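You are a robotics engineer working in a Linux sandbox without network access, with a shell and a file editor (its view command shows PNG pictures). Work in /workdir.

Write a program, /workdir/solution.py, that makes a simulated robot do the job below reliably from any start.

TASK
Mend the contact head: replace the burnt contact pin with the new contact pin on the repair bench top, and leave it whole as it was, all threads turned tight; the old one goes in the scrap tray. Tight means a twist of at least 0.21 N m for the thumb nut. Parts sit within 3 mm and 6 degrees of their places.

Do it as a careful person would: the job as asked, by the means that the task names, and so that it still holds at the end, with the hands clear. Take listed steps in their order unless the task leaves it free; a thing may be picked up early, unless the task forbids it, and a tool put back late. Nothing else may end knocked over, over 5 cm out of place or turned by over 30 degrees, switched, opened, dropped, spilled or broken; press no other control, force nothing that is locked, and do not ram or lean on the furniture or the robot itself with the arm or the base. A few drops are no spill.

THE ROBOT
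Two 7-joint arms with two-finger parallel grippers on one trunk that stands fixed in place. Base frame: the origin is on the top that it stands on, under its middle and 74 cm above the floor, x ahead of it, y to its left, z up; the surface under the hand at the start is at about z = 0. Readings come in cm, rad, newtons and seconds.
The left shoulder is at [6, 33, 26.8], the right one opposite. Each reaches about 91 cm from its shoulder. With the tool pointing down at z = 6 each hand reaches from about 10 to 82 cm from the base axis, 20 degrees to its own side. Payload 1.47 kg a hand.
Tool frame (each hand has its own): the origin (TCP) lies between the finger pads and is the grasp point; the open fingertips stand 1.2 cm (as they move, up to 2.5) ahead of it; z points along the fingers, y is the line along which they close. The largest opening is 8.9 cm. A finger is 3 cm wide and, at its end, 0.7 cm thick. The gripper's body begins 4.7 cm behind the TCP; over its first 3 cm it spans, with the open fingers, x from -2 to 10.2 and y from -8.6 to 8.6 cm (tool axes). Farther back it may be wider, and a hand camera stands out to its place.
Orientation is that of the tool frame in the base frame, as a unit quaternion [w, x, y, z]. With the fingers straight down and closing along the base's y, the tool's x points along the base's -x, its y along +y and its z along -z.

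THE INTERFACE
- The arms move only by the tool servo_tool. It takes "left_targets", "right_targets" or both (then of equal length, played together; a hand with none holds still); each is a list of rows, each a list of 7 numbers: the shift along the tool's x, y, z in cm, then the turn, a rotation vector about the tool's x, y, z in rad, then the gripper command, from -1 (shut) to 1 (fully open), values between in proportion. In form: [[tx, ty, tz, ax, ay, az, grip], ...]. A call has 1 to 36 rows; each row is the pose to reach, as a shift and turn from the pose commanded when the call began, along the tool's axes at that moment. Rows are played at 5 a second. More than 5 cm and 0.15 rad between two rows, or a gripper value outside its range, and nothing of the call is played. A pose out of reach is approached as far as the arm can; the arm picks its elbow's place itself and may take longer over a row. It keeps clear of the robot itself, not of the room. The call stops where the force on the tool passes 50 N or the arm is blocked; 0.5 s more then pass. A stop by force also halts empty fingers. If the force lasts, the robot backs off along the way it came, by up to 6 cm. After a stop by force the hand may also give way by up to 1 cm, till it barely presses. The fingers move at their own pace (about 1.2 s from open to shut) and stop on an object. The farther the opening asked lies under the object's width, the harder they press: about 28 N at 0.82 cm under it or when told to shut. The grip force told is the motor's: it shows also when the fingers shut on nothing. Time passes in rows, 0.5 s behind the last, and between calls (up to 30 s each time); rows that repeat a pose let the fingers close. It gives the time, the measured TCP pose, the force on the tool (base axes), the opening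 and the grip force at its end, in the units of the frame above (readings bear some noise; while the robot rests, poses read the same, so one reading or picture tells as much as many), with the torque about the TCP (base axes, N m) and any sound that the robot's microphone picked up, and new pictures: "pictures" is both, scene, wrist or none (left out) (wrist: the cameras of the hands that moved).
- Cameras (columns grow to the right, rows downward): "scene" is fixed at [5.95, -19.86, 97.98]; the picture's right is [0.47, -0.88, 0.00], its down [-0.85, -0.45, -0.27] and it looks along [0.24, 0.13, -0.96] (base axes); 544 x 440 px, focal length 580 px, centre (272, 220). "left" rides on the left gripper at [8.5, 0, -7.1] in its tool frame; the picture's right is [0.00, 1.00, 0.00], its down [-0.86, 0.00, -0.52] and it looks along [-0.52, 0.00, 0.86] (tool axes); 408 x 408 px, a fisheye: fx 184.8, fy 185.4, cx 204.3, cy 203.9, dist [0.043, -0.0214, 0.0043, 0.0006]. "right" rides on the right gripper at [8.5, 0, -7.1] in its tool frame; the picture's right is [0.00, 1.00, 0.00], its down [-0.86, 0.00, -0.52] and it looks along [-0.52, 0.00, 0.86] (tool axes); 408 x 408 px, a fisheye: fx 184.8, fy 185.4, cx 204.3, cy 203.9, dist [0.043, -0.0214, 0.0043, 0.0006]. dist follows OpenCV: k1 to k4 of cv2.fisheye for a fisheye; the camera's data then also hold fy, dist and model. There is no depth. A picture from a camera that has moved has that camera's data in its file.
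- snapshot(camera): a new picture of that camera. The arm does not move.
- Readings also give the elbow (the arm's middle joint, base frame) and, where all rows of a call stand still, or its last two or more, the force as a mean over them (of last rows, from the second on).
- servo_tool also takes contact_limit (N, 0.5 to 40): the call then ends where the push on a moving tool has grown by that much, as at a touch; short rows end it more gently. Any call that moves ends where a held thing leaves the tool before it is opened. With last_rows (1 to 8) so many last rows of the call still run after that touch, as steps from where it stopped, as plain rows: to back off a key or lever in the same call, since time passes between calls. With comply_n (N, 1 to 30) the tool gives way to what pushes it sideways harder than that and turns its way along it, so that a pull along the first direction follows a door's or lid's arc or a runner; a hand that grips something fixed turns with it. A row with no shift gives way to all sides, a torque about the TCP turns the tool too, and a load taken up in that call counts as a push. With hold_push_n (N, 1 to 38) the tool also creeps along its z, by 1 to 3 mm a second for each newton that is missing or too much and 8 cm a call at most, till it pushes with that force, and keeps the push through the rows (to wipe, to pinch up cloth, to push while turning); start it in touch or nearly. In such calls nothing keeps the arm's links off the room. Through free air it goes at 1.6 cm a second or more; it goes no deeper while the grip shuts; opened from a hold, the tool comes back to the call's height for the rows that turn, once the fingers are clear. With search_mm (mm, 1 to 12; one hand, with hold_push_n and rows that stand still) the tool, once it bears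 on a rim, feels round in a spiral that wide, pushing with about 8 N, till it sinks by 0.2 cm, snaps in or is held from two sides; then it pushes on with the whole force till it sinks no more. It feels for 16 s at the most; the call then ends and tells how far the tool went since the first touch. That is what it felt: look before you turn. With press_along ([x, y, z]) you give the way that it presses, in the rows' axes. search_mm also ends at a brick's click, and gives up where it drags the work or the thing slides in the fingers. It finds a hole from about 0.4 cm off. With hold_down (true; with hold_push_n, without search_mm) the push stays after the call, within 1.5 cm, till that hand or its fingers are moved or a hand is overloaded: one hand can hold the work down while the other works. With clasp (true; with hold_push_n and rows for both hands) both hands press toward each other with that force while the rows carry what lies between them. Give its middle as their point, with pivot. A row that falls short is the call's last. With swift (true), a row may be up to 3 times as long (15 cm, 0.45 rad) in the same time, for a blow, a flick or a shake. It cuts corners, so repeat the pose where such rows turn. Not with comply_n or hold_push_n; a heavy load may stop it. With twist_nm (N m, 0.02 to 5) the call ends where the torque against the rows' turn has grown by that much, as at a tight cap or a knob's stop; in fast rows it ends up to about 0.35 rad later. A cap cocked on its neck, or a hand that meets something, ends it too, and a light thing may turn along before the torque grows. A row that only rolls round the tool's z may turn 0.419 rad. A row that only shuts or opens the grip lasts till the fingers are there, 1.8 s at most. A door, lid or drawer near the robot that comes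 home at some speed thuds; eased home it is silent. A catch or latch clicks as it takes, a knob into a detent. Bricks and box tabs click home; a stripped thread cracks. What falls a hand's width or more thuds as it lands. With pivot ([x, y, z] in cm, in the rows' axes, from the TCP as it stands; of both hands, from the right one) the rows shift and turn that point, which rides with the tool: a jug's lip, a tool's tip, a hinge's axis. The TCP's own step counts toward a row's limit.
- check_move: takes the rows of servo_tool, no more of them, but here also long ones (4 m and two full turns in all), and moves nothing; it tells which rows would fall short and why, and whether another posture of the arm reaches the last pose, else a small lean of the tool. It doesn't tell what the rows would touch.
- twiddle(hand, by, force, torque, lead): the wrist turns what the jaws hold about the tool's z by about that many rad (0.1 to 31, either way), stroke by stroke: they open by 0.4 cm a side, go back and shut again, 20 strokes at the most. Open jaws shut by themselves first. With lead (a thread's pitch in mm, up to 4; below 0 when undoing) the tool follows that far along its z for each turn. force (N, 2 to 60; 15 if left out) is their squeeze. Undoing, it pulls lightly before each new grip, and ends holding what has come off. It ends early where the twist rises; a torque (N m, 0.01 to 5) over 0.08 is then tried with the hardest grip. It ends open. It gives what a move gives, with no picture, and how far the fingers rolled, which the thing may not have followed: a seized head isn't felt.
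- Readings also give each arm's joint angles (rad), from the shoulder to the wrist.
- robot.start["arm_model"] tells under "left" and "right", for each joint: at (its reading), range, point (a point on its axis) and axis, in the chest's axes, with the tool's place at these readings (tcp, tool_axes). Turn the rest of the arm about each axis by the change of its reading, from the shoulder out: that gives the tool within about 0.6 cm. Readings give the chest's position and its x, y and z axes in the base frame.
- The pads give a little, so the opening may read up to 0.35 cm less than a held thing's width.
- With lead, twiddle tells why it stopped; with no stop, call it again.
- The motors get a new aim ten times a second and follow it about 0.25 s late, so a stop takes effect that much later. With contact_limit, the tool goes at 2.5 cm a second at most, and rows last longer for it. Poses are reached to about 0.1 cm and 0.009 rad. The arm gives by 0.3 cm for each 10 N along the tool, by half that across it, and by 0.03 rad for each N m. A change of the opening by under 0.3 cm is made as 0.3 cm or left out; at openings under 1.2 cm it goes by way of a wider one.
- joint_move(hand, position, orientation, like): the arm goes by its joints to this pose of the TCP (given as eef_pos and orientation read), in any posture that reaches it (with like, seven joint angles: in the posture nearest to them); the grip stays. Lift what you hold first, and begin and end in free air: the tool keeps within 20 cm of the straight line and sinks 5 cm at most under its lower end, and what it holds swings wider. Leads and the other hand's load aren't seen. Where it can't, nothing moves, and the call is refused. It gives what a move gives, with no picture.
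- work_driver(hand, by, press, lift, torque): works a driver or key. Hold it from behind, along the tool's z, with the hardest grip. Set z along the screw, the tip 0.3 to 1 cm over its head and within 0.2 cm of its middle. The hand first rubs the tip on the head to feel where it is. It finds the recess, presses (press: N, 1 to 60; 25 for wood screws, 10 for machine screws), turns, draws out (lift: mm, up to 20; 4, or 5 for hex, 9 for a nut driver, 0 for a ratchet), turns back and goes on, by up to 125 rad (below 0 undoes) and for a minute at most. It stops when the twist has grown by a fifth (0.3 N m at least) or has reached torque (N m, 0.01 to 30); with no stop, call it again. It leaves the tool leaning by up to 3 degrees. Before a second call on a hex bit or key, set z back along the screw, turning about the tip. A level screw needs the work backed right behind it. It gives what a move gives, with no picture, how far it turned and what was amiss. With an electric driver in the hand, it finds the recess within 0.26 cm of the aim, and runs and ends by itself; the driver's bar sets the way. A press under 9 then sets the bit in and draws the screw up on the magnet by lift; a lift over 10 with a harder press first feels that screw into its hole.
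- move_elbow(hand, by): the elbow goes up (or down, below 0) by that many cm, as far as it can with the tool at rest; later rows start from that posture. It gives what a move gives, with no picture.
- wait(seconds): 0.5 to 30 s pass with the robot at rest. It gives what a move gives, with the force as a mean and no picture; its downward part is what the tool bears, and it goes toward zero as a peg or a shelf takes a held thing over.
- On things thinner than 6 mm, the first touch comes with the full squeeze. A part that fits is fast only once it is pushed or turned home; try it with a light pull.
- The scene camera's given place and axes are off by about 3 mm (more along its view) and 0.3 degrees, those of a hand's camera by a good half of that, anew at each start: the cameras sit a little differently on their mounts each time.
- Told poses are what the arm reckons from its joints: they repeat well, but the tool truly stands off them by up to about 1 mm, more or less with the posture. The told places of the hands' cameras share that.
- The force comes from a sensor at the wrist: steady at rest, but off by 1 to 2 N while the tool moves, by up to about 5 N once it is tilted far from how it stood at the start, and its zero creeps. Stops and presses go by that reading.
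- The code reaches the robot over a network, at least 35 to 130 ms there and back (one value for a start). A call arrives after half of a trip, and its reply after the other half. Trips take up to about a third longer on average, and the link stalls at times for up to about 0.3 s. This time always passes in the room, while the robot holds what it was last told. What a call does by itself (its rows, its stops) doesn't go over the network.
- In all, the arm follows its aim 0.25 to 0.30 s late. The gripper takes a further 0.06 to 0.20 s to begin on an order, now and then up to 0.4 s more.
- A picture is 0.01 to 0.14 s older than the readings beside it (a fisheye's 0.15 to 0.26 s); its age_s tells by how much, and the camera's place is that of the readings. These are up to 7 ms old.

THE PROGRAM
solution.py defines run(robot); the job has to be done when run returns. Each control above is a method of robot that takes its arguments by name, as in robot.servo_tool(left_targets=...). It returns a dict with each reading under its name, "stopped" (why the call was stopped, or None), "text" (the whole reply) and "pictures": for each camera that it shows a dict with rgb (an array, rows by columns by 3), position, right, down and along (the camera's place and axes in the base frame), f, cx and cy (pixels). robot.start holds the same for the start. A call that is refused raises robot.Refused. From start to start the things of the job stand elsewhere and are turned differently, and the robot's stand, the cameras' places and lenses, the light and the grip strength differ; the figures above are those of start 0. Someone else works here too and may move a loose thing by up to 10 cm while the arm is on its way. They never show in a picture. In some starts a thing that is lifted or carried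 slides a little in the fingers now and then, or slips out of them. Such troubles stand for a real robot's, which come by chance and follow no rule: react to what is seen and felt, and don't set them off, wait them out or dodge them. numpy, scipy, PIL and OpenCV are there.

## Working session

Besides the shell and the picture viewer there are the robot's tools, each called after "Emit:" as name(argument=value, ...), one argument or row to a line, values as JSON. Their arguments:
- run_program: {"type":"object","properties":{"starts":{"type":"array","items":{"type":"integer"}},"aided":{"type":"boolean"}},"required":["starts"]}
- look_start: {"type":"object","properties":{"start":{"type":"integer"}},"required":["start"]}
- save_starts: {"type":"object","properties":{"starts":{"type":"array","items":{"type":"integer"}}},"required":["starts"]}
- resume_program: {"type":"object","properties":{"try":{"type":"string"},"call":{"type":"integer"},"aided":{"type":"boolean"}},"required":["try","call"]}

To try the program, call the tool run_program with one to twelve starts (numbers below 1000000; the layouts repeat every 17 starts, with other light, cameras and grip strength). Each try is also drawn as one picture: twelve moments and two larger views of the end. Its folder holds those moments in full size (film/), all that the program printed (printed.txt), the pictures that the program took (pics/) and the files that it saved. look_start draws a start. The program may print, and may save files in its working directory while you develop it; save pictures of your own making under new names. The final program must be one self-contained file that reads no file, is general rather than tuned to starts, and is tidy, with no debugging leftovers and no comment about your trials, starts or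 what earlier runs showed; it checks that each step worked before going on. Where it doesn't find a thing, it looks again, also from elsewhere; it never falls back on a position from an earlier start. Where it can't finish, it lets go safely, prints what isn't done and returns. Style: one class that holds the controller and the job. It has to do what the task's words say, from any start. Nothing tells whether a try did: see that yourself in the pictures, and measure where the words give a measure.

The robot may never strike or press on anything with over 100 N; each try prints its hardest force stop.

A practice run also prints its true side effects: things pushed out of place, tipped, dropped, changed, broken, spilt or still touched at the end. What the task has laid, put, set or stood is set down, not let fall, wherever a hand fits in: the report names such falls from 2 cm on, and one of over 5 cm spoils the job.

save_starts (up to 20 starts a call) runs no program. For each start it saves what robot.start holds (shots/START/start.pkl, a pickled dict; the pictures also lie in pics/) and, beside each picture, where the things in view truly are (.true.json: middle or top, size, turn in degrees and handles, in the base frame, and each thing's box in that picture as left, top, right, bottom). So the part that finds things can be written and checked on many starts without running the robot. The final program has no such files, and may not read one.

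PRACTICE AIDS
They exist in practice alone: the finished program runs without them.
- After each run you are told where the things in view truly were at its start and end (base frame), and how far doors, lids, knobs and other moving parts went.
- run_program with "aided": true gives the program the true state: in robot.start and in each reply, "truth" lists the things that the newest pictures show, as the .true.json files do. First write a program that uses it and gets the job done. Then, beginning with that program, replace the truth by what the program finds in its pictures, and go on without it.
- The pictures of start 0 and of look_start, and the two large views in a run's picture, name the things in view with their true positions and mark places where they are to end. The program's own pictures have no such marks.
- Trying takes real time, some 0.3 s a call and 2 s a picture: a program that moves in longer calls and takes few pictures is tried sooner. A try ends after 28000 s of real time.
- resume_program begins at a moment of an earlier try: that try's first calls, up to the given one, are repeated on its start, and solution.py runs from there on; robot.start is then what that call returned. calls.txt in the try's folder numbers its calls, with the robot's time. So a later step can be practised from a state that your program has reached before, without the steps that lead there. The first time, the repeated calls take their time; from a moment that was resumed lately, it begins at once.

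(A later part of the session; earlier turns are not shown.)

Emit:
run_program(
  starts=[17,19,22,24,25,28,29,30,31,32,33,18],
  aided=true,
)

```text
start 17: the program ran to its end; ended at 818 s after 527 calls; force stops 0; side effects: none; picture: runs/022_start17/film.png
truly, at the start (base frame, cm): contact pin middle [24.0, -15.8, 6.3], turned -45.0 degrees; contact pin middle [26.0, -17.8, 6.3], turned -45.0 degrees; contact pin middle [45.5, -11.5, 3.1], turned -67.0 degrees; guide bar middle [26.0, -17.8, 6.1], turned -45.0 degrees; clamp bar middle [26.0, -17.8, 7.0], turned -45.0 degrees; thumb nut middle [20.6, -12.4, 8.1], turned -45.0 degrees; thumb nut middle [31.4, -23.2, 8.1], turned -45.0 degrees; burnt contact pin middle [28.0, -19.8, 6.3], turned -45.0 degrees; scrap tray top [19.0, 4.8, 0.4], turned -45.0 degrees; leaflet middle [55.3, 3.8, 13.3], turned -49.0 degrees; contact head body middle [26.0, -17.8, 4.6], turned -45.0 degrees; scrap tray middle [19.0, 4.8, 1.3], turned -45.0 degrees
truly, at the end (base frame, cm): contact pin middle [24.1, -15.9, 6.3], turned -45.0 degrees; contact pin middle [26.0, -17.9, 6.3], turned -45.0 degrees; contact pin middle [33.4, -12.6, 1.4], turned -36.0 degrees; guide bar middle [26.1, -17.9, 6.1], turned -45.0 degrees; clamp bar middle [26.0, -17.9, 7.0], turned -45.0 degrees; thumb nut middle [20.7, -12.5, 8.1], turned 20.0 degrees; thumb nut middle [31.4, -23.3, 8.1], turned -106.0 degrees; burnt contact pin middle [18.9, 4.8, 3.5], turned 0.0 degrees; scrap tray top [19.0, 4.8, 0.4], turned -45.0 degrees; contact head body middle [26.0, -17.9, 4.6], turned -45.0 degrees; scrap tray middle [19.0, 4.8, 1.3], turned -45.0 degrees; leaflet middle [55.3, 3.8, 13.3], turned -49.0 degrees
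not done: fit three sound pins
calls 527 checks 59 pics 81 clock 817.9 real 954

start 19: the program ran to its end; ended at 792 s after 460 calls; force stops 0; side effects: none; picture: runs/022_start19/film.png
truly, at the start (base frame, cm): contact pin middle [20.8, 16.8, 6.3], turned -90.0 degrees; contact pin middle [20.8, 14.0, 6.3], turned -90.0 degrees; contact pin middle [19.0, -16.0, 3.1], turned 9.0 degrees; guide bar middle [20.8, 14.0, 6.1], turned -90.0 degrees; clamp bar middle [20.8, 14.0, 7.0], turned -90.0 degrees; thumb nut middle [20.8, 21.6, 8.1], turned -90.0 degrees; thumb nut middle [20.8, 6.4, 8.1], turned -90.0 degrees; burnt contact pin middle [20.8, 11.2, 6.3], turned -90.0 degrees; scrap tray top [31.8, 35.0, 0.4], turned -90.0 degrees; leaflet middle [56.1, 21.9, 13.3], turned -91.0 degrees; scrap tray middle [31.8, 35.0, 1.3], turned -90.0 degrees; contact head body middle [20.8, 14.0, 4.6], turned -90.0 degrees
truly, at the end (base frame, cm): contact pin middle [20.7, 16.8, 6.3], turned -90.0 degrees; contact pin middle [20.7, 14.0, 6.3], turned -90.0 degrees; contact pin middle [8.5, 8.3, 0.8], turned -86.0 degrees; guide bar middle [20.7, 13.9, 6.1], turned -90.0 degrees; clamp bar middle [20.8, 13.9, 7.0], turned 90.0 degrees; thumb nut middle [20.7, 21.6, 8.1], turned -6.0 degrees; thumb nut middle [20.7, 6.4, 8.1], turned -8.0 degrees; burnt contact pin middle [31.8, 34.9, 3.5], turned -22.0 degrees; scrap tray top [31.8, 35.0, 0.4], turned -90.0 degrees; contact head body middle [20.7, 14.0, 4.6], turned -90.0 degrees; scrap tray middle [31.8, 35.0, 1.3], turned -90.0 degrees; leaflet middle [56.1, 21.9, 13.3], turned -91.0 degrees
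not done: fit three sound pins
calls 460 checks 59 pics 64 clock 791.8 real 941

start 22: the program ran to its end; ended at 797 s after 469 calls; force stops 0; side effects: none; picture: runs/022_start22/film.png
truly, at the start (base frame, cm): contact pin middle [24.0, -15.8, 6.3], turned -45.0 degrees; contact pin middle [26.0, -17.8, 6.3], turned -45.0 degrees; contact pin middle [40.8, -25.9, 3.1], turned -115.0 degrees; guide bar middle [26.0, -17.8, 6.1], turned -45.0 degrees; clamp bar middle [26.0, -17.8, 7.0], turned -45.0 degrees; thumb nut middle [20.6, -12.4, 8.1], turned -45.0 degrees; thumb nut middle [31.4, -23.2, 8.1], turned -45.0 degrees; burnt contact pin middle [28.0, -19.8, 6.3], turned -45.0 degrees; scrap tray top [19.0, 4.8, 0.4], turned -45.0 degrees; leaflet middle [54.2, -1.0, 13.3], turned -53.0 degrees; contact head body middle [26.0, -17.8, 4.6], turned -45.0 degrees; scrap tray middle [19.0, 4.8, 1.3], turned -45.0 degrees
truly, at the end (base frame, cm): contact pin middle [23.9, -16.0, 6.3], turned -45.0 degrees; contact pin middle [25.9, -18.0, 6.3], turned -45.0 degrees; contact pin middle [27.9, -20.0, 6.3], turned -90.0 degrees; guide bar middle [25.9, -17.9, 6.1], turned -45.0 degrees; clamp bar middle [25.9, -18.0, 7.0], turned -45.0 degrees; thumb nut middle [20.5, -12.6, 8.1], turned 5.0 degrees; thumb nut middle [31.3, -23.4, 8.1], turned -118.0 degrees; burnt contact pin middle [18.7, 4.8, 3.5], turned 0.0 degrees; scrap tray top [19.0, 4.8, 0.4], turned -45.0 degrees; contact head body middle [25.9, -18.0, 4.6], turned -45.0 degrees; scrap tray middle [19.0, 4.8, 1.3], turned -45.0 degrees; leaflet middle [54.2, -1.0, 13.3], turned -53.0 degrees
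the contact head is mended
calls 469 checks 61 pics 66 clock 797.3 real 963

start 24: the program ran to its end; ended at 224 s after 214 calls; force stops 0; side effects: none; picture: runs/022_start24/film.png
truly, at the start (base frame, cm): contact pin middle [17.0, -8.8, 6.3], turned -45.0 degrees; contact pin middle [18.9, -10.8, 6.3], turned -45.0 degrees; contact pin middle [33.0, -20.2, 3.1], turned 129.0 degrees; guide bar middle [18.9, -10.8, 6.1], turned -45.0 degrees; clamp bar middle [18.9, -10.8, 7.0], turned -45.0 degrees; thumb nut middle [13.6, -5.4, 8.1], turned -45.0 degrees; thumb nut middle [24.3, -16.1, 8.1], turned -45.0 degrees; burnt contact pin middle [20.9, -12.7, 6.3], turned -45.0 degrees; leaflet middle [44.1, 5.7, 13.3], turned -51.0 degrees; contact head body middle [18.9, -10.8, 4.6], turned -45.0 degrees
truly, at the end (base frame, cm): contact pin middle [17.0, -8.8, 6.3], turned -45.0 degrees; contact pin middle [18.9, -10.8, 6.3], turned -45.0 degrees; contact pin middle [33.0, -20.2, 3.1], turned 129.0 degrees; guide bar middle [18.9, -10.8, 6.1], turned -45.0 degrees; clamp bar middle [18.9, -10.8, 7.0], turned -45.0 degrees; thumb nut middle [13.6, -5.4, 8.1], turned -45.0 degrees; thumb nut middle [33.9, -31.7, 1.5], turned 125.0 degrees; burnt contact pin middle [20.9, -12.8, 6.3], turned -45.0 degrees; scrap tray top [11.9, 11.9, 0.4], turned -45.0 degrees; contact head body middle [18.9, -10.8, 4.6], turned -45.0 degrees; leaflet middle [44.1, 5.7, 13.3], turned -51.0 degrees
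the nut slipped out of the fingers; trying again
stopped: the arm cannot get to the nut
not done: take off the nut; take off the clamp bar; take off the guide bar; put the burnt pin in the tray; fit the new pin; fit the guide bar; fit the clamp bar; screw the nut tight; screw the nut tight
calls 214 checks 97 pics 17 clock 223.7 real 236

start 25: the program ran to its end; ended at 210 s after 212 calls; force stops 0; side effects: none; picture: runs/022_start25/film.png
truly, at the start (base frame, cm): contact pin middle [15.8, 11.8, 6.3], turned -90.0 degrees; contact pin middle [15.8, 9.0, 6.3], turned -90.0 degrees; contact pin middle [23.5, -22.7, 3.1], turned 78.0 degrees; guide bar middle [15.8, 9.0, 6.1], turned -90.0 degrees; clamp bar middle [15.8, 9.0, 7.0], turned -90.0 degrees; thumb nut middle [15.8, 16.6, 8.1], turned -90.0 degrees; thumb nut middle [15.8, 1.4, 8.1], turned -90.0 degrees; burnt contact pin middle [15.8, 6.2, 6.3], turned -90.0 degrees; scrap tray top [26.8, 30.0, 0.4], turned -90.0 degrees; leaflet middle [52.1, 1.2, 13.3], turned -90.0 degrees; scrap tray middle [26.8, 30.0, 1.3], turned -90.0 degrees; contact head body middle [15.8, 9.0, 4.6], turned -90.0 degrees
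truly, at the end (base frame, cm): contact pin middle [15.8, 11.8, 6.3], turned -90.0 degrees; contact pin middle [15.8, 9.0, 6.3], turned -90.0 degrees; contact pin middle [23.5, -22.7, 3.1], turned 78.0 degrees; guide bar middle [15.8, 9.0, 6.1], turned -90.0 degrees; clamp bar middle [15.8, 9.0, 7.0], turned -90.0 degrees; thumb nut middle [15.8, 16.6, 8.1], turned -90.0 degrees; thumb nut middle [15.8, 1.4, 8.1], turned -90.0 degrees; burnt contact pin middle [15.8, 6.2, 6.3], turned -90.0 degrees; scrap tray top [26.8, 30.0, 0.4], turned -90.0 degrees; contact head body middle [15.8, 9.0, 4.6], turned -90.0 degrees; leaflet middle [52.1, 1.2, 13.3], turned -90.0 degrees; scrap tray middle [26.8, 30.0, 1.3], turned -90.0 degrees
stopped: the head is nowhere to be seen
not done: the whole job
calls 212 checks 68 pics 35 clock 210.2 real 184

start 28: the program ran to its end; ended at 784 s after 474 calls; force stops 0; side effects: none; picture: runs/022_start28/film.png
truly, at the start (base frame, cm): contact pin middle [17.0, -8.8, 6.3], turned -45.0 degrees; contact pin middle [18.9, -10.8, 6.3], turned -45.0 degrees; contact pin middle [29.2, -25.2, 3.1], turned -7.0 degrees; guide bar middle [18.9, -10.8, 6.1], turned -45.0 degrees; clamp bar middle [18.9, -10.8, 7.0], turned -45.0 degrees; thumb nut middle [13.6, -5.4, 8.1], turned -45.0 degrees; thumb nut middle [24.3, -16.1, 8.1], turned -45.0 degrees; burnt contact pin middle [20.9, -12.7, 6.3], turned -45.0 degrees; scrap tray top [11.9, 11.9, 0.4], turned -45.0 degrees; leaflet middle [43.6, 0.0, 13.3], turned -31.0 degrees; contact head body middle [18.9, -10.8, 4.6], turned -45.0 degrees
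truly, at the end (base frame, cm): contact pin middle [17.2, -8.9, 6.3], turned -45.0 degrees; contact pin middle [19.2, -10.8, 6.3], turned -45.0 degrees; contact pin middle [34.4, -7.0, 0.8], turned -104.0 degrees; guide bar middle [19.2, -10.8, 6.1], turned -45.0 degrees; clamp bar middle [19.2, -10.8, 7.0], turned -45.0 degrees; thumb nut middle [13.8, -5.5, 8.1], turned 31.0 degrees; thumb nut middle [24.5, -16.3, 8.1], turned -74.0 degrees; burnt contact pin middle [11.9, 11.9, 3.5], turned -22.0 degrees; scrap tray top [11.9, 11.9, 0.4], turned -45.0 degrees; contact head body middle [19.1, -10.9, 4.6], turned -45.0 degrees; leaflet middle [43.6, 0.0, 13.3], turned -31.0 degrees; scrap tray middle [11.9, 11.9, 1.3], turned -45.0 degrees
not done: fit three sound pins
calls 474 checks 59 pics 67 clock 783.7 real 908

start 29: the program ran to its end; ended at 189 s after 188 calls; force stops 0; side effects: none; picture: runs/022_start29/film.png
truly, at the start (base frame, cm): contact pin middle [24.0, -15.8, 6.3], turned -45.0 degrees; contact pin middle [26.0, -17.8, 6.3], turned -45.0 degrees; contact pin middle [38.8, -24.2, 3.1], turned 22.0 degrees; guide bar middle [26.0, -17.8, 6.1], turned -45.0 degrees; clamp bar middle [26.0, -17.8, 7.0], turned -45.0 degrees; thumb nut middle [20.6, -12.4, 8.1], turned -45.0 degrees; thumb nut middle [31.4, -23.2, 8.1], turned -45.0 degrees; burnt contact pin middle [28.0, -19.8, 6.3], turned -45.0 degrees; scrap tray top [19.0, 4.8, 0.4], turned -45.0 degrees; leaflet middle [46.7, 0.9, 13.3], turned -46.0 degrees; contact head body middle [26.0, -17.8, 4.6], turned -45.0 degrees; scrap tray middle [19.0, 4.8, 1.3], turned -45.0 degrees
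truly, at the end (base frame, cm): contact pin middle [24.0, -15.8, 6.3], turned -45.0 degrees; contact pin middle [26.0, -17.8, 6.3], turned -45.0 degrees; contact pin middle [38.8, -24.2, 3.1], turned 22.0 degrees; guide bar middle [26.0, -17.8, 6.1], turned -45.0 degrees; clamp bar middle [26.0, -17.8, 7.0], turned -45.0 degrees; thumb nut middle [20.6, -12.4, 8.1], turned -45.0 degrees; thumb nut middle [31.4, -23.2, 8.1], turned -45.0 degrees; burnt contact pin middle [28.0, -19.8, 6.3], turned -45.0 degrees; scrap tray top [19.0, 4.8, 0.4], turned -45.0 degrees; leaflet middle [46.7, 0.9, 13.3], turned -46.0 degrees; contact head body middle [26.0, -17.8, 4.6], turned -45.0 degrees; scrap tray middle [19.0, 4.8, 1.3], turned -45.0 degrees
stopped: the head is nowhere to be seen
not done: the whole job
calls 188 checks 60 pics 31 clock 189.4 real 153

start 30: the program ran to its end; ended at 811 s after 528 calls; force stops 0; side effects: none; picture: runs/022_start30/film.png
truly, at the start (base frame, cm): contact pin middle [20.8, 16.8, 6.3], turned -90.0 degrees; contact pin middle [20.8, 14.0, 6.3], turned -90.0 degrees; contact pin middle [23.6, -9.3, 3.1], turned -167.0 degrees; guide bar middle [20.8, 14.0, 6.1], turned -90.0 degrees; clamp bar middle [20.8, 14.0, 7.0], turned -90.0 degrees; thumb nut middle [20.8, 21.6, 8.1], turned -90.0 degrees; thumb nut middle [20.8, 6.4, 8.1], turned -90.0 degrees; burnt contact pin middle [20.8, 11.2, 6.3], turned -90.0 degrees; scrap tray top [31.8, 35.0, 0.4], turned -90.0 degrees; scrap tray middle [31.8, 35.0, 1.3], turned -90.0 degrees; leaflet middle [55.3, 19.9, 13.3], turned -95.0 degrees; contact head body middle [20.8, 14.0, 4.6], turned -90.0 degrees
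truly, at the end (base frame, cm): contact pin middle [20.7, 16.8, 6.3], turned -90.0 degrees; contact pin middle [20.7, 14.0, 6.3], turned -90.0 degrees; contact pin middle [20.8, 11.2, 6.3], turned -167.0 degrees; guide bar middle [20.8, 14.0, 6.1], turned -90.0 degrees; clamp bar middle [20.8, 14.0, 7.0], turned -90.0 degrees; thumb nut middle [20.7, 21.6, 8.1], turned 4.0 degrees; thumb nut middle [20.8, 6.4, 8.1], turned -139.0 degrees; burnt contact pin middle [31.8, 34.9, 3.5], turned -22.0 degrees; scrap tray top [31.8, 35.0, 0.4], turned -90.0 degrees; contact head body middle [20.7, 14.0, 4.6], turned -90.0 degrees; scrap tray middle [31.8, 35.0, 1.3], turned -90.0 degrees; leaflet middle [55.3, 19.9, 13.3], turned -95.0 degrees
the contact head is mended
calls 528 checks 66 pics 81 clock 810.9 real 982

start 31: the program ran to its end; ended at 728 s after 431 calls; force stops 0; side effects: none; picture: runs/022_start31/film.png
truly, at the start (base frame, cm): contact pin middle [24.0, -15.8, 6.3], turned -45.0 degrees; contact pin middle [26.0, -17.8, 6.3], turned -45.0 degrees; contact pin middle [35.2, -8.6, 3.1], turned 141.0 degrees; guide bar middle [26.0, -17.8, 6.1], turned -45.0 degrees; clamp bar middle [26.0, -17.8, 7.0], turned -45.0 degrees; thumb nut middle [20.6, -12.4, 8.1], turned -45.0 degrees; thumb nut middle [31.4, -23.2, 8.1], turned -45.0 degrees; burnt contact pin middle [28.0, -19.8, 6.3], turned -45.0 degrees; scrap tray top [19.0, 4.8, 0.4], turned -45.0 degrees; leaflet middle [56.8, 1.0, 13.3], turned -48.0 degrees; contact head body middle [26.0, -17.8, 4.6], turned -45.0 degrees; scrap tray middle [19.0, 4.8, 1.3], turned -45.0 degrees
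truly, at the end (base frame, cm): contact pin middle [24.0, -16.0, 6.3], turned -46.0 degrees; contact pin middle [26.0, -18.0, 6.3], turned -46.0 degrees; contact pin middle [28.0, -19.9, 6.3], turned 118.0 degrees; guide bar middle [26.1, -17.9, 6.1], turned -45.0 degrees; clamp bar middle [26.1, -17.9, 7.0], turned -45.0 degrees; thumb nut middle [20.6, -12.6, 8.1], turned 53.0 degrees; thumb nut middle [31.3, -23.4, 8.1], turned -11.0 degrees; burnt contact pin middle [18.8, 4.7, 3.5], turned 0.0 degrees; scrap tray top [19.0, 4.8, 0.4], turned -45.0 degrees; contact head body middle [26.0, -18.0, 4.6], turned -45.0 degrees; scrap tray middle [19.0, 4.8, 1.3], turned -45.0 degrees; leaflet middle [56.8, 1.0, 13.3], turned -48.0 degrees
the contact head is mended
calls 431 checks 59 pics 55 clock 727.8 real 840

start 32: the program ran to its end; ended at 716 s after 446 calls; force stops 0; side effects: none; picture: runs/022_start32/film.png
truly, at the start (base frame, cm): contact pin middle [20.8, -3.2, 6.3], turned -90.0 degrees; contact pin middle [20.8, -6.0, 6.3], turned -90.0 degrees; contact pin middle [10.7, -13.5, 3.1], turned -143.0 degrees; guide bar middle [20.8, -6.0, 6.1], turned -90.0 degrees; clamp bar middle [20.8, -6.0, 7.0], turned -90.0 degrees; thumb nut middle [20.8, 1.6, 8.1], turned -90.0 degrees; thumb nut middle [20.8, -13.6, 8.1], turned -90.0 degrees; burnt contact pin middle [20.8, -8.8, 6.3], turned -90.0 degrees; scrap tray top [34.1, -12.9, 0.4], turned 91.0 degrees; leaflet middle [54.4, -11.0, 13.3], turned -89.0 degrees; scrap tray middle [34.1, -12.9, 1.3], turned 91.0 degrees; contact head body middle [20.8, -6.0, 4.6], turned -90.0 degrees
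truly, at the end (base frame, cm): contact pin middle [20.9, -3.3, 6.3], turned -90.0 degrees; contact pin middle [20.9, -6.1, 6.3], turned -90.0 degrees; contact pin middle [20.9, -8.9, 6.3], turned -166.0 degrees; guide bar middle [21.0, -6.1, 6.1], turned -90.0 degrees; clamp bar middle [20.9, -6.1, 7.0], turned -90.0 degrees; thumb nut middle [20.9, 1.5, 8.1], turned -79.0 degrees; thumb nut middle [20.9, -13.7, 8.1], turned -48.0 degrees; burnt contact pin middle [34.2, -12.8, 3.5], turned -111.0 degrees; scrap tray top [34.1, -12.9, 0.4], turned 91.0 degrees; contact head body middle [20.9, -6.1, 4.6], turned -90.0 degrees; scrap tray middle [34.1, -12.9, 1.3], turned 91.0 degrees; leaflet middle [54.4, -11.0, 13.3], turned -89.0 degrees
the contact head is mended
calls 446 checks 59 pics 59 clock 715.8 real 836

start 33: the program ran to its end; ended at 582 s after 480 calls; force stops 0; side effects: none; picture: runs/022_start33/film.png
truly, at the start (base frame, cm): contact pin middle [20.8, -3.2, 6.3], turned -90.0 degrees; contact pin middle [20.8, -6.0, 6.3], turned -90.0 degrees; contact pin middle [27.8, -36.6, 3.1], turned 114.0 degrees; guide bar middle [20.8, -6.0, 6.1], turned -90.0 degrees; clamp bar middle [20.8, -6.0, 7.0], turned -90.0 degrees; thumb nut middle [20.8, 1.6, 8.1], turned -90.0 degrees; thumb nut middle [20.8, -13.6, 8.1], turned -90.0 degrees; burnt contact pin middle [20.8, -8.8, 6.3], turned -90.0 degrees; scrap tray top [36.6, -12.7, 0.4], turned -117.0 degrees; leaflet middle [56.9, -0.7, 13.3], turned -92.0 degrees; scrap tray middle [36.6, -12.7, 1.3], turned -117.0 degrees; contact head body middle [20.8, -6.0, 4.6], turned -90.0 degrees
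truly, at the end (base frame, cm): contact pin middle [20.8, -3.3, 6.3], turned -90.0 degrees; contact pin middle [20.8, -6.1, 6.3], turned -90.0 degrees; contact pin middle [20.8, -8.9, 6.3], turned -179.0 degrees; guide bar middle [20.8, -6.1, 6.1], turned -89.0 degrees; clamp bar middle [26.1, 3.4, 4.8], turned -141.0 degrees; thumb nut middle [24.0, 10.4, 0.8], turned -117.0 degrees; thumb nut middle [34.5, 2.7, 0.8], turned -118.0 degrees; burnt contact pin middle [36.7, -12.6, 3.5], turned -112.0 degrees; scrap tray top [36.6, -12.7, 0.4], turned -117.0 degrees; leaflet middle [56.9, -0.7, 13.3], turned -92.0 degrees; scrap tray middle [36.6, -12.7, 1.3], turned -117.0 degrees; contact head body middle [20.8, -6.1, 4.6], turned -90.0 degrees
the clamp bar slipped out of the fingers; trying again
stopped: the arm cannot get to the clamp bar
not done: fit the clamp bar; screw the nut tight; screw the nut tight
calls 480 checks 158 pics 54 clock 581.5 real 622

start 18: the program ran to its end; ended at 899 s after 581 calls; force stops 0; side effects: none; picture: runs/022_start18/film.png
truly, at the start (base frame, cm): contact pin middle [24.0, -15.8, 6.3], turned -45.0 degrees; contact pin middle [26.0, -17.8, 6.3], turned -45.0 degrees; contact pin middle [45.1, -17.3, 3.1], turned -164.0 degrees; guide bar middle [26.0, -17.8, 6.1], turned -45.0 degrees; clamp bar middle [26.0, -17.8, 7.0], turned -45.0 degrees; thumb nut middle [20.6, -12.4, 8.1], turned -45.0 degrees; thumb nut middle [31.4, -23.2, 8.1], turned -45.0 degrees; burnt contact pin middle [28.0, -19.8, 6.3], turned -45.0 degrees; scrap tray top [19.0, 4.8, 0.4], turned -45.0 degrees; leaflet middle [44.3, 6.0, 13.3], turned -50.0 degrees; contact head body middle [26.0, -17.8, 4.6],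 turned -45.0 degrees; scrap tray middle [19.0, 4.8, 1.3], turned -45.0 degrees
truly, at the end (base frame, cm): contact pin middle [23.7, -15.9, 6.3], turned -46.0 degrees; contact pin middle [25.6, -17.9, 6.3], turned -46.0 degrees; contact pin middle [-4.7, -31.5, 0.8], turned -54.0 degrees; guide bar middle [25.6, -17.9, 6.1], turned -46.0 degrees; clamp bar middle [25.7, -17.9, 7.0], turned -46.0 degrees; thumb nut middle [20.3, -12.5, 8.1], turned 155.0 degrees; thumb nut middle [30.9, -23.4, 8.1], turned -106.0 degrees; burnt contact pin middle [18.9, 4.8, 3.5], turned 10.0 degrees; scrap tray top [19.0, 4.8, 0.4], turned -45.0 degrees; contact head body middle [25.6, -17.9, 4.6], turned -46.0 degrees; scrap tray middle [19.0, 4.8, 1.3], turned -45.0 degrees; leaflet middle [44.3, 6.0, 13.3], turned -50.0 degrees
the guide bar slipped out of the fingers; trying again
not done: fit three sound pins
calls 581 checks 94 pics 82 clock 899.1 real 999
```

```bash
cd /workdir && ls runs | tail -20 && wc -l src/* && cat src/a_head.py src/b_vision.py
```

```text
019_start4
019_start5
019_start6
019_start7
019_start8
019_start9
021_start21
021_start28
022_start17
022_start18
022_start19
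022_start22
022_start24
022_start25
022_start28
022_start29
022_start30
022_start31
022_start32
022_start33
  227 src/a_head.py
  200 src/b_vision.py
  145 src/c_search.py
  250 src/d_motion.py
  168 src/e_find.py
  266 src/f_handle.py
  159 src/g_job.py
 1415 total
"""Replace the burnt pin of the contact head. Lengths are in cm, angles in rad, forces in N."""
import heapq
from itertools import product
from types import SimpleNamespace

import cv2
import numpy as np
from scipy.ndimage import map_coordinates
from scipy.spatial.transform import Rotation

UP = np.array([0.0, 0.0, 1.0])
SHOULDERS = {"left": np.array([6.0, 33.0]), "right": np.array([6.0, -33.0])}
FULL_GAP = 8.88
FINGERTIP = 2.46  # how far nearly shut fingers reach past the TCP
PAD = 1.5  # half the width of a finger
LEAN_RANGE = (-0.6, 1.16)  # how far the camera's side of the hand can be lowered and raised close to the bench
WRIST_RANGE = 2.7  # greatest angle between the hand's heading and the arm's direction
CELL = 0.3  # grid of the maps that pictures are laid onto

# The head, in its own frame: x along the bars, z up from the bench.
PLATE_Z, DISC_Z, TOP_Z = 1.63, 5.0, 9.4
STUD_X, STUD_TOP = 7.6, 9.2
SOCKET_X = (-2.8, 0.0, 2.8)
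PITCH, THREAD_TURNS = 0.125, 6.0
TRAY_FLOOR = 0.4
CARRY_Z = 11.0  # the lowest point of the hand or its load travels this high
SURVEY_Z = 32.0  # above everything that stands on the bench
TWIST = 0.27  # N m, well over the 0.21 that counts as tight

# The jaws take a part by its width, at a level over its foot, and reach down by the depth from there.
# It shows as the material, and can come to rest at one of the tilts.
PARTS = {name: SimpleNamespace(width=width, level=level, depth=depth, material=material, tilts=tilts)
         for name, width, level, depth, material, tilts in (
             ("nut", 3.0, 0.74, 0.72, "dark", (0.0, np.pi / 2, np.pi)),
             ("clamp bar", 2.6, 0.4, 0.4, "steel", (0.0,)),
             ("guide bar", 3.4, 0.5, 0.5, "lime", (0.0,)),
             ("new pin", 1.2, 4.5, 1.35, "gold", (0.0, 1.645)),
             ("burnt pin", 1.2, 4.5, 1.35, "burnt", (0.0, 1.645)))}

# Weights on bench-relative RGB under which a surface is brighter than what lies beside it.
CONTRAST = {
    "light": (0.4, 0.3, 0.3),
    "dark": (-0.4, -0.4, -0.3),
    "green": (-0.6, 2.4, -2.0),
    "gold": (1.3, 0.3, -1.8),
    "red": (1.0, -0.6, -0.5),
}


def wrap(angle):
    return (angle + np.pi) % (2 * np.pi) - np.pi


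def unit(vectors):
    return vectors / np.maximum(np.linalg.norm(vectors, axis=-1, keepdims=True), 1e-9)


def ramp(value, low, high):
    return np.clip((value - low) / (high - low), 0, 1)


def direction(angle):
    return np.array([np.cos(angle), np.sin(angle)])


def frame(x=0.0, y=0.0, z=0.0, rx=0.0, ry=0.0, yaw=0.0):
    """A 4 x 4 pose from a shift and a rotation vector."""
    pose = np.eye(4)
    pose[:3, :3] = Rotation.from_rotvec([rx, ry, yaw]).as_matrix()
    pose[:3, 3] = x, y, z
    return pose


def hand_pose(xy, z, heading, lean=0.0):
    """A tool pose with the fingers down and the camera's side toward the heading, raised by the lean."""
    return frame(xy[0], xy[1], z, yaw=heading) @ frame(ry=-lean) @ frame(rx=np.pi)


def raised(pose, by):
    return frame(z=by) @ pose


def grounded(pose):
    return frame(*pose[:2, 3], yaw=yaw_of(pose))


def placed(pose, points):
    return np.asarray(points) @ pose[:3, :3].T + pose[:3, 3]


def yaw_of(pose):
    return np.arctan2(pose[1, 0], pose[0, 0])


def lean_of(pose):
    return np.arcsin(np.clip(pose[2, 0], -1, 1))


def release_lean(grip):
    """The hand's lean that brings a part, held as the grip says, nearest to upright."""
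    return np.clip(np.arctan2(grip[0, 2], -grip[2, 2]), *LEAN_RANGE)


def is_round(name):
    return name == "nut" or "pin" in name


def apart(pose, other):
    """The distance and the angle between two poses."""
    step = np.linalg.inv(pose) @ other
    return np.linalg.norm(step[:3, 3]), np.arccos(np.clip((np.trace(step) - 2) / 2, -1, 1))


def solid(colour, size, z0, z1, at=(0.0, 0.0), shows="outline"):
    """An upright cylinder (size: radius) or box (size: two half lengths) with points along its edges.

    shows tells which edges a picture can be trusted for: the whole "outline", its upper part (the "skyline"),
    the top "rim", the rim of a "hole", or "nothing" for a solid that only hides others.
    """
    if np.isscalar(size):
        count = int(np.clip(size * 20, 12, 96))
        sides = direction(np.arange(count) * 2 * np.pi / count).T
        reach = np.full(count, size)
        rim, rim_sides = sides * size, sides
        corners = unit(sides + np.roll(sides, -1, 0)) * size
    else:
        sides = np.array([[1.0, 0], [0, 1], [-1, 0], [0, -1]])
        reach = np.tile(size, 2)
        corners = (sides + np.roll(sides, -1, 0)) * size
        counts = [max(2, int(size[(k + 1) % 2] * 5)) for k in range(4)]
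        rim = np.vstack([np.linspace(corners[k - 1], corners[k], n + 2)[1:-1] for k, n in enumerate(counts)])
        rim_sides = np.repeat(sides, counts, 0)

    def lifted(flat, z=0.0):
        return np.c_[flat, np.full(len(flat), z)]

    ups = np.tile(UP, (len(rim), 1))
    edges = [(lifted(rim + at, z1), lifted(rim_sides), ups)]
    if shows in ("outline", "hole"):
        edges.append((lifted(rim + at, z0), lifted(rim_sides), -ups))
    if shows == "outline":
        for z in np.linspace(z0, z1, int((z1 - z0) / 0.25) + 2)[1:-1]:
            edges.append((lifted(corners + at, z), lifted(sides), lifted(np.roll(sides, -1, 0))))
    points, faces_a, faces_b = (np.vstack(column) for column in zip(*edges))
    return SimpleNamespace(
        colour=colour, shows=shows, middle=np.array([*at, (z0 + z1) / 2]), points=points, faces_a=faces_a, faces_b=faces_b,
        normals=np.vstack([lifted(sides), UP, -UP]), offsets=np.r_[reach + sides @ at, z1, -z0])


def bar(colour, half_width, thickness, stud_hole, pin_hole):
    holes = [(stud_hole, x) for x in (-STUD_X, STUD_X)] + [(pin_hole, x) for x in SOCKET_X]
    return [solid(colour, (9.2, half_width), 0, thickness)] + [
        solid(None, radius, 0, thickness, (x, 0), "hole") for radius, x in holes]


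def pin(colour):
    return [solid("gold", 0.42, 0, 1.75), solid("gold", 0.87, 1.75, 2.3), solid("gold", 0.6, 2.3, 3.7),
            solid(colour, 0.6, 3.7, 5.5), solid(colour, 0.47, 5.5, 5.9), solid(colour, 0.26, 5.9, 6.08)]


def patch(material, z, weight, band, half=(0.0, 0.0), x=0.0):
    """A level area that should (or, with a weight below zero, should not) look like a material.

    It is made of the points whose distance from a rectangle round (x, 0) lies within band.
    """
    return SimpleNamespace(material=material, z=z, weight=weight, band=band, half=half, x=x)


# Things as the cameras see them.
SHAPES = {
    "head": [solid("green", (10.0, 6.5), 0, PLATE_Z, shows="skyline"),
             solid("light", 5.6, PLATE_Z, DISC_Z, shows="rim"),
             solid(None, (9.5, 2.1), DISC_Z, TOP_Z, shows="nothing")]
    + [solid(None, 1.0, PLATE_Z, DISC_Z, (x, 0), "nothing") for x in (-STUD_X, STUD_X)]
    + [solid("dark", 0.173, PLATE_Z, PLATE_Z + 0.54, at, "hole") for at in product((-8.5, 8.5), (-5.0, 5.0))],
    "nut": [solid("dark", 1.5, 0.56, 1.47), solid("dark", 0.9, 0, 0.56), solid("dark", 0.455, 0, 1.47, shows="hole")],
    "clamp bar": bar(None, 1.3, 0.8, 0.47, 0.745),
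    "guide bar": bar("green", 1.7, 1.0, 0.44, 0.65),
    "sound pin": pin("gold"),
    "new pin": pin("gold"),
    "burnt pin": pin("dark"),
    "tray": [solid("red", (6.4, 4.9), 1.2, 2.5)],
}
# Things as they stand in the way, and points on their outsides.
BODIES = {name: [body for body in shape if body.shows != "hole"] for name, shape in SHAPES.items()}
BODIES["head"] = SHAPES["head"][:2] + [solid(None, radius, PLATE_Z, top, (x, 0)) for x in (-STUD_X, STUD_X)
                                       for radius, top in ((1.0, 5.6), (0.4, STUD_TOP))]
BODIES["tray"] = [solid(None, (6.5, 5.0), 0, TRAY_FLOOR)] + [
    solid(None, size, 0, 2.5, side * np.array(at)) for side in (-1, 1)
    for size, at in (((0.25, 5.0), (6.25, 0)), ((6.5, 0.25), (0, 4.75)))]
OUTLINES = {name: np.vstack([body.points[::3] for body in bodies]) for name, bodies in BODIES.items()}
# Things as they are searched for.
PATCHES = {
    "head": [patch("green", PLATE_Z, 0.35, (0.01, 1.3), (8.5, 5.0)), patch("bench", 1.0, 0.2, (0.8, 2.5), (10.0, 6.5)),
             patch("light", DISC_Z, 0.45, (2.5, 5.2)), patch("light", DISC_Z, -0.3, (6.3, 7.5)),
             patch("gold", 8.0, 0.3, (0, 0.6), (2.8, 0.0))],
    "nut": [patch("dark", 1.2, 1.0, (0, 1.3)), patch("dark", 1.2, -1.0, (2.1, 2.8))],
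    "clamp bar": [patch("steel", 0.8, 1.2, (0, 0.01), (9.0, 1.1)), patch("steel", 0.8, -1.0, (0.6, 1.6), (9.2, 1.3))],
    "guide bar": [patch("lime", 0.8, 1.3, (0, 0.01), (9.0, 1.5)), patch("lime", 0.8, -1.2, (0.7, 1.7), (9.2, 1.7))],
    "new pin": [patch("gold", 2.0, 0.35, (0, 0.7)), patch("gold", 3.8, 0.35, (0, 0.45)), patch("gold", 5.6, 0.3, (0, 0.4)),
                patch("gold", 8.5, -0.3, (0, 0.4)), patch("light", 3.0, -0.7, (1.3, 2.5))],
    "burnt pin": [patch("gold", 2.0, 0.5, (0, 0.7)), patch("dark", 4.8, 0.5, (0, 0.45))],
    "tray": [patch("red", 1.5, 1.0, (0, 0.01), (6.2, 4.7)), patch("red", 1.5, -1.0, (0.9, 2.0), (6.5, 5.0))],
}


class ContactHeadRepair:
    """Takes the head apart with one arm, swaps the pin and builds the head up again.

    An InterruptedError means that a step has to be begun again, a RuntimeError that the job cannot go on.
    """

    def __init__(self, robot):
        self.robot = robot
        self.reading = robot.start
        self.hand = "right"
        self.aim = self.tool  # the pose last asked for, which later rows count from
        self.gap = FULL_GAP  # the opening last asked for
        self.mount = np.zeros(6)  # how far the hand's camera sits off its told place
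        self.tints = {}  # the bench's tint as each camera has seen it from high up
        self.things = []
        self.held = None
        self.mishaps = []  # tool poses that turned out to be no good
        self.head = self.tray = None
        self.bench_map = None
        self.undone = ["the whole job"]

    # ------------------------------------------------------------------ pictures

    def make_view(self, picture, tool=None, gap=None):
        """A picture with its camera, its colours relative to the bench's, and a mask of usable pixels."""
        view = SimpleNamespace(
            told=(np.array(picture["position"], float),
                  np.array([picture[axis] for axis in ("right", "down", "along")], float)),
            focal=np.array([picture["f"], picture.get("fy", picture["f"])]),
            centre=np.array([picture["cx"], picture["cy"]]),
            dist=picture["dist"] if picture.get("model") == "fisheye" else None, tool=tool)
        self.correct(view, np.zeros(6) if tool is None else self.mount)
        rgb = np.asarray(picture["rgb"], np.float32)
        view.mask = np.ones(rgb.shape[:2], np.uint8)
        if view.dist is not None:
            rows, columns = np.indices(view.mask.shape)
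            view.mask[(np.hypot(columns - view.centre[0], rows - view.centre[1]) > 200) | (rows > 312)] = 0
        if tool is not None:
            self.mask_fingers(view, gap)
        smooth = cv2.GaussianBlur(rgb, (0, 0), 1.0) + 2
        bench = self.bench_colour(view, smooth)
        view.image = (rgb + 2) / bench
        view.classes = self.classify(smooth / bench)
        return view

    @staticmethod
    def correct(view, mount):
        """Apply a shift and turn, in the camera's axes, to the told place of a camera."""
        position, axes = view.told
        view.position = position + mount[:3] @ axes
        view.axes = Rotation.from_rotvec(mount[3:]).as_matrix() @ axes

    @staticmethod
    def project(view, points):
        local = (points - view.position) @ view.axes.T
        if view.dist is None:
            scale = 1 / np.maximum(local[..., 2], 1e-3)
        else:
            radius = np.hypot(local[..., 0], local[..., 1]) + 1e-9
            angle = np.minimum(np.arctan2(radius, local[..., 2]), 1.5)
            scale = angle * np.polyval([*view.dist[::-1], 1], angle ** 2) / radius
        return view.centre + view.focal * local[..., :2] * scale[..., None]

    def mask_fingers(self, view, gap):
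        tip = 1.2 + (FINGERTIP - 1.2) * np.sqrt(ramp(gap, FULL_GAP, 3.5))
        for side in (-1, 1):
            for width, front in ((1.0, tip + 0.3), (1.6, tip - 1.4), (3.0, tip - 4.2)):
                corners = [(x, side * y, z) for x in (-1.6, 1.2) for y in (gap / 2 - 0.05, gap / 2 + width)
                           for z in (-4.5, front)]
                pixels = self.project(view, placed(view.tool, corners)).round().astype(np.int32)
                cv2.fillConvexPoly(view.mask, cv2.convexHull(pixels), 0)

    @staticmethod
    def sample(layer, pixels):
        pixels = np.clip(pixels, -9, 9999).astype(np.float32)
        return cv2.remap(layer, pixels[..., 0], pixels[..., 1], cv2.INTER_LINEAR)

    def bench_colour(self, view, smooth):
        """The bench's colour in a view; its tint is the commonest greenish one in views from high up."""
        spots = np.stack(np.meshgrid(np.arange(0, 60, 0.7), np.arange(-45, 45, 0.7), [0.0]), -1)[:, :, 0]
        pixels = self.project(view, spots)
        colours = np.log(self.sample(smooth, pixels)[self.sample(view.mask, pixels) > 0])
        tints = colours[:, [0, 2]] - colours[:, [1]]
        known = self.tints.setdefault("scene" if view.tool is None else self.hand, [])

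        def near(tint, radius):
            distance = np.linalg.norm(tints - tint, axis=1)
            return distance <= max(radius, np.quantile(distance, 0.02))

        if view.position[2] > SURVEY_Z or not known:
            likely = (np.abs(tints.sum(1) + 0.2) < 0.07) & (colours[:, 1] > 3.7)
            tint = np.median(tints[likely] if likely.sum() > 50 else tints, axis=0)
            for radius in (0.05, 0.04, 0.03, 0.03):
                tint = tints[near(tint, radius)].mean(0)
            known.append(tint)
        tint = np.median(known, axis=0)
        return np.exp(np.median(colours[near(tint, 0.03), 1]) + np.insert(tint, 1, 0)).astype(np.float32)

    @staticmethod
    def classify(relative):
        """How much each pixel looks like each material, from 0 to 1."""
        red, light, blue = np.moveaxis(np.log(relative), -1, 0)
        red, blue = red - light, blue - light
        grey = ramp(red + blue, 0.04, 0.11) * ramp(red, 0.35, 0.2)
        classes = {
            "bench": ramp(np.hypot(red, blue), 0.075, 0.04) * ramp(light, -0.85, -0.65) * ramp(light, 0.55, 0.4),
            "green": ramp(blue, -0.04, -0.1) * ramp(red, 0.05, 0.0),
            "light": ramp(light, 0.0, 0.25) * ramp(red, 0.02, 0.06),
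            "steel": grey * ramp(light, -0.75, -0.5),
            "dark": np.maximum(ramp(light, -0.6, -0.85) * ramp(blue, -0.3, -0.15) * ramp(red, 0.5, 0.3),
                               grey * ramp(light, -0.1, -0.28)),
            "gold": ramp(red - blue, 0.3, 0.65) * ramp(blue, -0.15, -0.35) * ramp(red, 0.03, 0.13) * ramp(red, 0.75, 0.55),
            "red": ramp(red, 0.4, 0.7) * ramp(blue, -0.4, -0.2),
        }
        classes["lime"] = classes["green"] * (0.45 + 0.55 * ramp(light - blue, 0.08, 0.25))
        classes["burnt"] = np.maximum(classes["gold"], classes["dark"])
        return {name: layer.astype(np.float32) for name, layer in classes.items()}

    # ------------------------------------------------------------------ fitting shapes to edges

    @staticmethod
    def entry(body, origin, rays):
        """How far along each ray it enters a convex solid; infinite where it misses."""
        slope = rays @ body.normals.T
        crossing = (body.offsets - body.normals @ origin) / np.where(np.abs(slope) < 1e-9, 1e-9, slope)
        near = np.where(slope < -1e-9, crossing, -np.inf).max(1)
        far = np.where(slope >= -1e-9, crossing, np.inf).min(1)
        return np.where(near < far, near, np.inf)

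    def visible_edges(self, view, shape, pose):
        """The edge points of a shape that the view shows: place, outward step and colour of each."""
        eye = placed(np.linalg.inv(pose), view.position)
        bodies = [body for body in shape if body.shows != "hole"]
        found = []
        for body in shape:
            if body.shows == "nothing":
                continue
            sight = body.points - eye
            front_a, front_b = (sight * body.faces_a).sum(1) < 0, (sight * body.faces_b).sum(1) < 0
            shown = front_a != front_b if body.shows in ("outline", "skyline") else front_b
            points, sight = body.points[shown], sight[shown]
            outward = body.faces_a[shown] + (body.faces_b[shown] if body.shows == "outline" else 0)
            along = np.cross(body.faces_a[shown], body.faces_b[shown])
            across = unit(np.cross(along, sight))
            across *= np.sign((across * outward).sum(1))[:, None]
            clear = self.sample(view.mask, self.project(view, placed(pose, np.vstack([points, eye])))[None])[0, :-1] > 0
            for other in bodies:
                if other is not body:
                    depth = self.entry(other, eye, sight + 0.12 * across)
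                    merges = other.colour == body.colour and body.shows == "outline"
                    clear &= np.isinf(depth) if merges else depth > 0.97
            found += [(point, step, body.colour) for point, step in zip(points[clear], across[clear])]
        return found

    def match_edges(self, view, shape, pose, reach):
        """Look up to reach pixels to both sides of each edge point for the edge in the picture."""
        found = self.visible_edges(view, shape, pose)
        points, steps = (np.array([edge[k] for edge in found]).reshape(-1, 3) for k in (0, 1))
        pixels = self.project(view, placed(pose, points))
        normals = unit(self.project(view, placed(pose, points + 0.01 * steps)) - pixels)
        offsets = np.arange(-reach - 1, reach + 1.01, 0.25)
        spots = (pixels[:, None, None] + normals[:, None, None] * offsets[:, None, None]
                 + (normals[:, ::-1] * (1, -1))[:, None, None] * np.array([-0.8, 0, 0.8])[:, None])
        profile = np.stack([map_coordinates(view.image[..., k], (spots[..., 1], spots[..., 0]), order=1).mean(2)
                            for k in range(3)], -1)
        change = profile[:, :-6] - profile[:, 6:]
        weights = np.array([CONTRAST.get(edge[2], (0, 0, 0)) for edge in found]).reshape(-1, 3)
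        level = change.mean(2, keepdims=True)
        any_change = np.linalg.norm(level / 1.7 + 2.0 * (change - level), axis=2)
        strength = np.where(weights.any(1)[:, None], np.einsum("nsc,nc->ns", change, weights), any_change)
        offsets = offsets[3:-3]
        peak = (strength[:, 1:-1] >= strength[:, :-2]) & (strength[:, 1:-1] > strength[:, 2:])
        best = (strength[:, 1:-1] * peak * np.exp(-0.5 * (offsets[1:-1] / reach) ** 2)).argmax(1) + 1
        before, top, after = (strength[np.arange(len(best)), best + k] for k in (-1, 0, 1))
        shift = offsets[best] + 0.25 * np.clip(0.5 * (after - before) / np.maximum(2 * top - before - after, 1e-6), -1, 1)
        weight = ramp(top, 0.025, 0.1) * peak[np.arange(len(best)), best - 1]
        return SimpleNamespace(view=view, points=points, normals=normals, weight=weight,
                               pixels=pixels + normals * shift[:, None])

    def fit(self, views, name, pose, slack, reaches=(5, 3, 2, 1.5), mount_slack=(0,) * 6):
        """Move a shape until its edges lie on the pictures' edges.

        slack is how far the pose may be off along and about level axes turned like it, mount_slack the
        same for the camera's mount; zero fixes a value. Returns the pose and the share of edge points that agree.
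        """
        spread = np.r_[slack, mount_slack]
        free = np.flatnonzero(spread)
        values = np.r_[np.zeros(6), self.mount]
        calibrating = any(mount_slack)
        level = frame(*pose[:3, 3], yaw=yaw_of(pose))
        tilt = np.linalg.inv(level) @ pose

        def posed(trial):
            return level @ frame(*trial[:6]) @ tilt

        def errors(matches, trial):
            if calibrating:
                for view in views:
                    self.correct(view, trial[6:])
            moved = posed(trial)
            return np.concatenate([((self.project(m.view, placed(moved, m.points)) - m.pixels) * m.normals).sum(1)
                                   for m in matches])

        for reach in reaches:
            matches = [self.match_edges(view, SHAPES[name], posed(values), reach) for view in views]
            trust = np.concatenate([match.weight for match in matches])
            if len(trust) < 8:
                return pose, 0.0
            error = errors(matches, values)
            slopes = np.stack([(errors(matches, values + 1e-4 * np.eye(12)[k]) - error) / 1e-4 for k in free], 1)
            step = np.zeros(len(free))
            for scale in np.geomspace(reach, max(0.3, reach / 5), 6):
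                weighted = slopes.T * trust / (1 + ((error + slopes @ step) / scale) ** 2) / 0.5
                step = -np.linalg.solve(weighted @ slopes + np.diag(spread[free] ** -2.0),
                                        weighted @ error + values[free] / spread[free] ** 2)
            values[free] += step
            error = errors(matches, values)
        if calibrating:
            self.mount = values[6:]
        return posed(values), float(np.mean((np.abs(error) < 0.8) * (trust > 0.25)))
```

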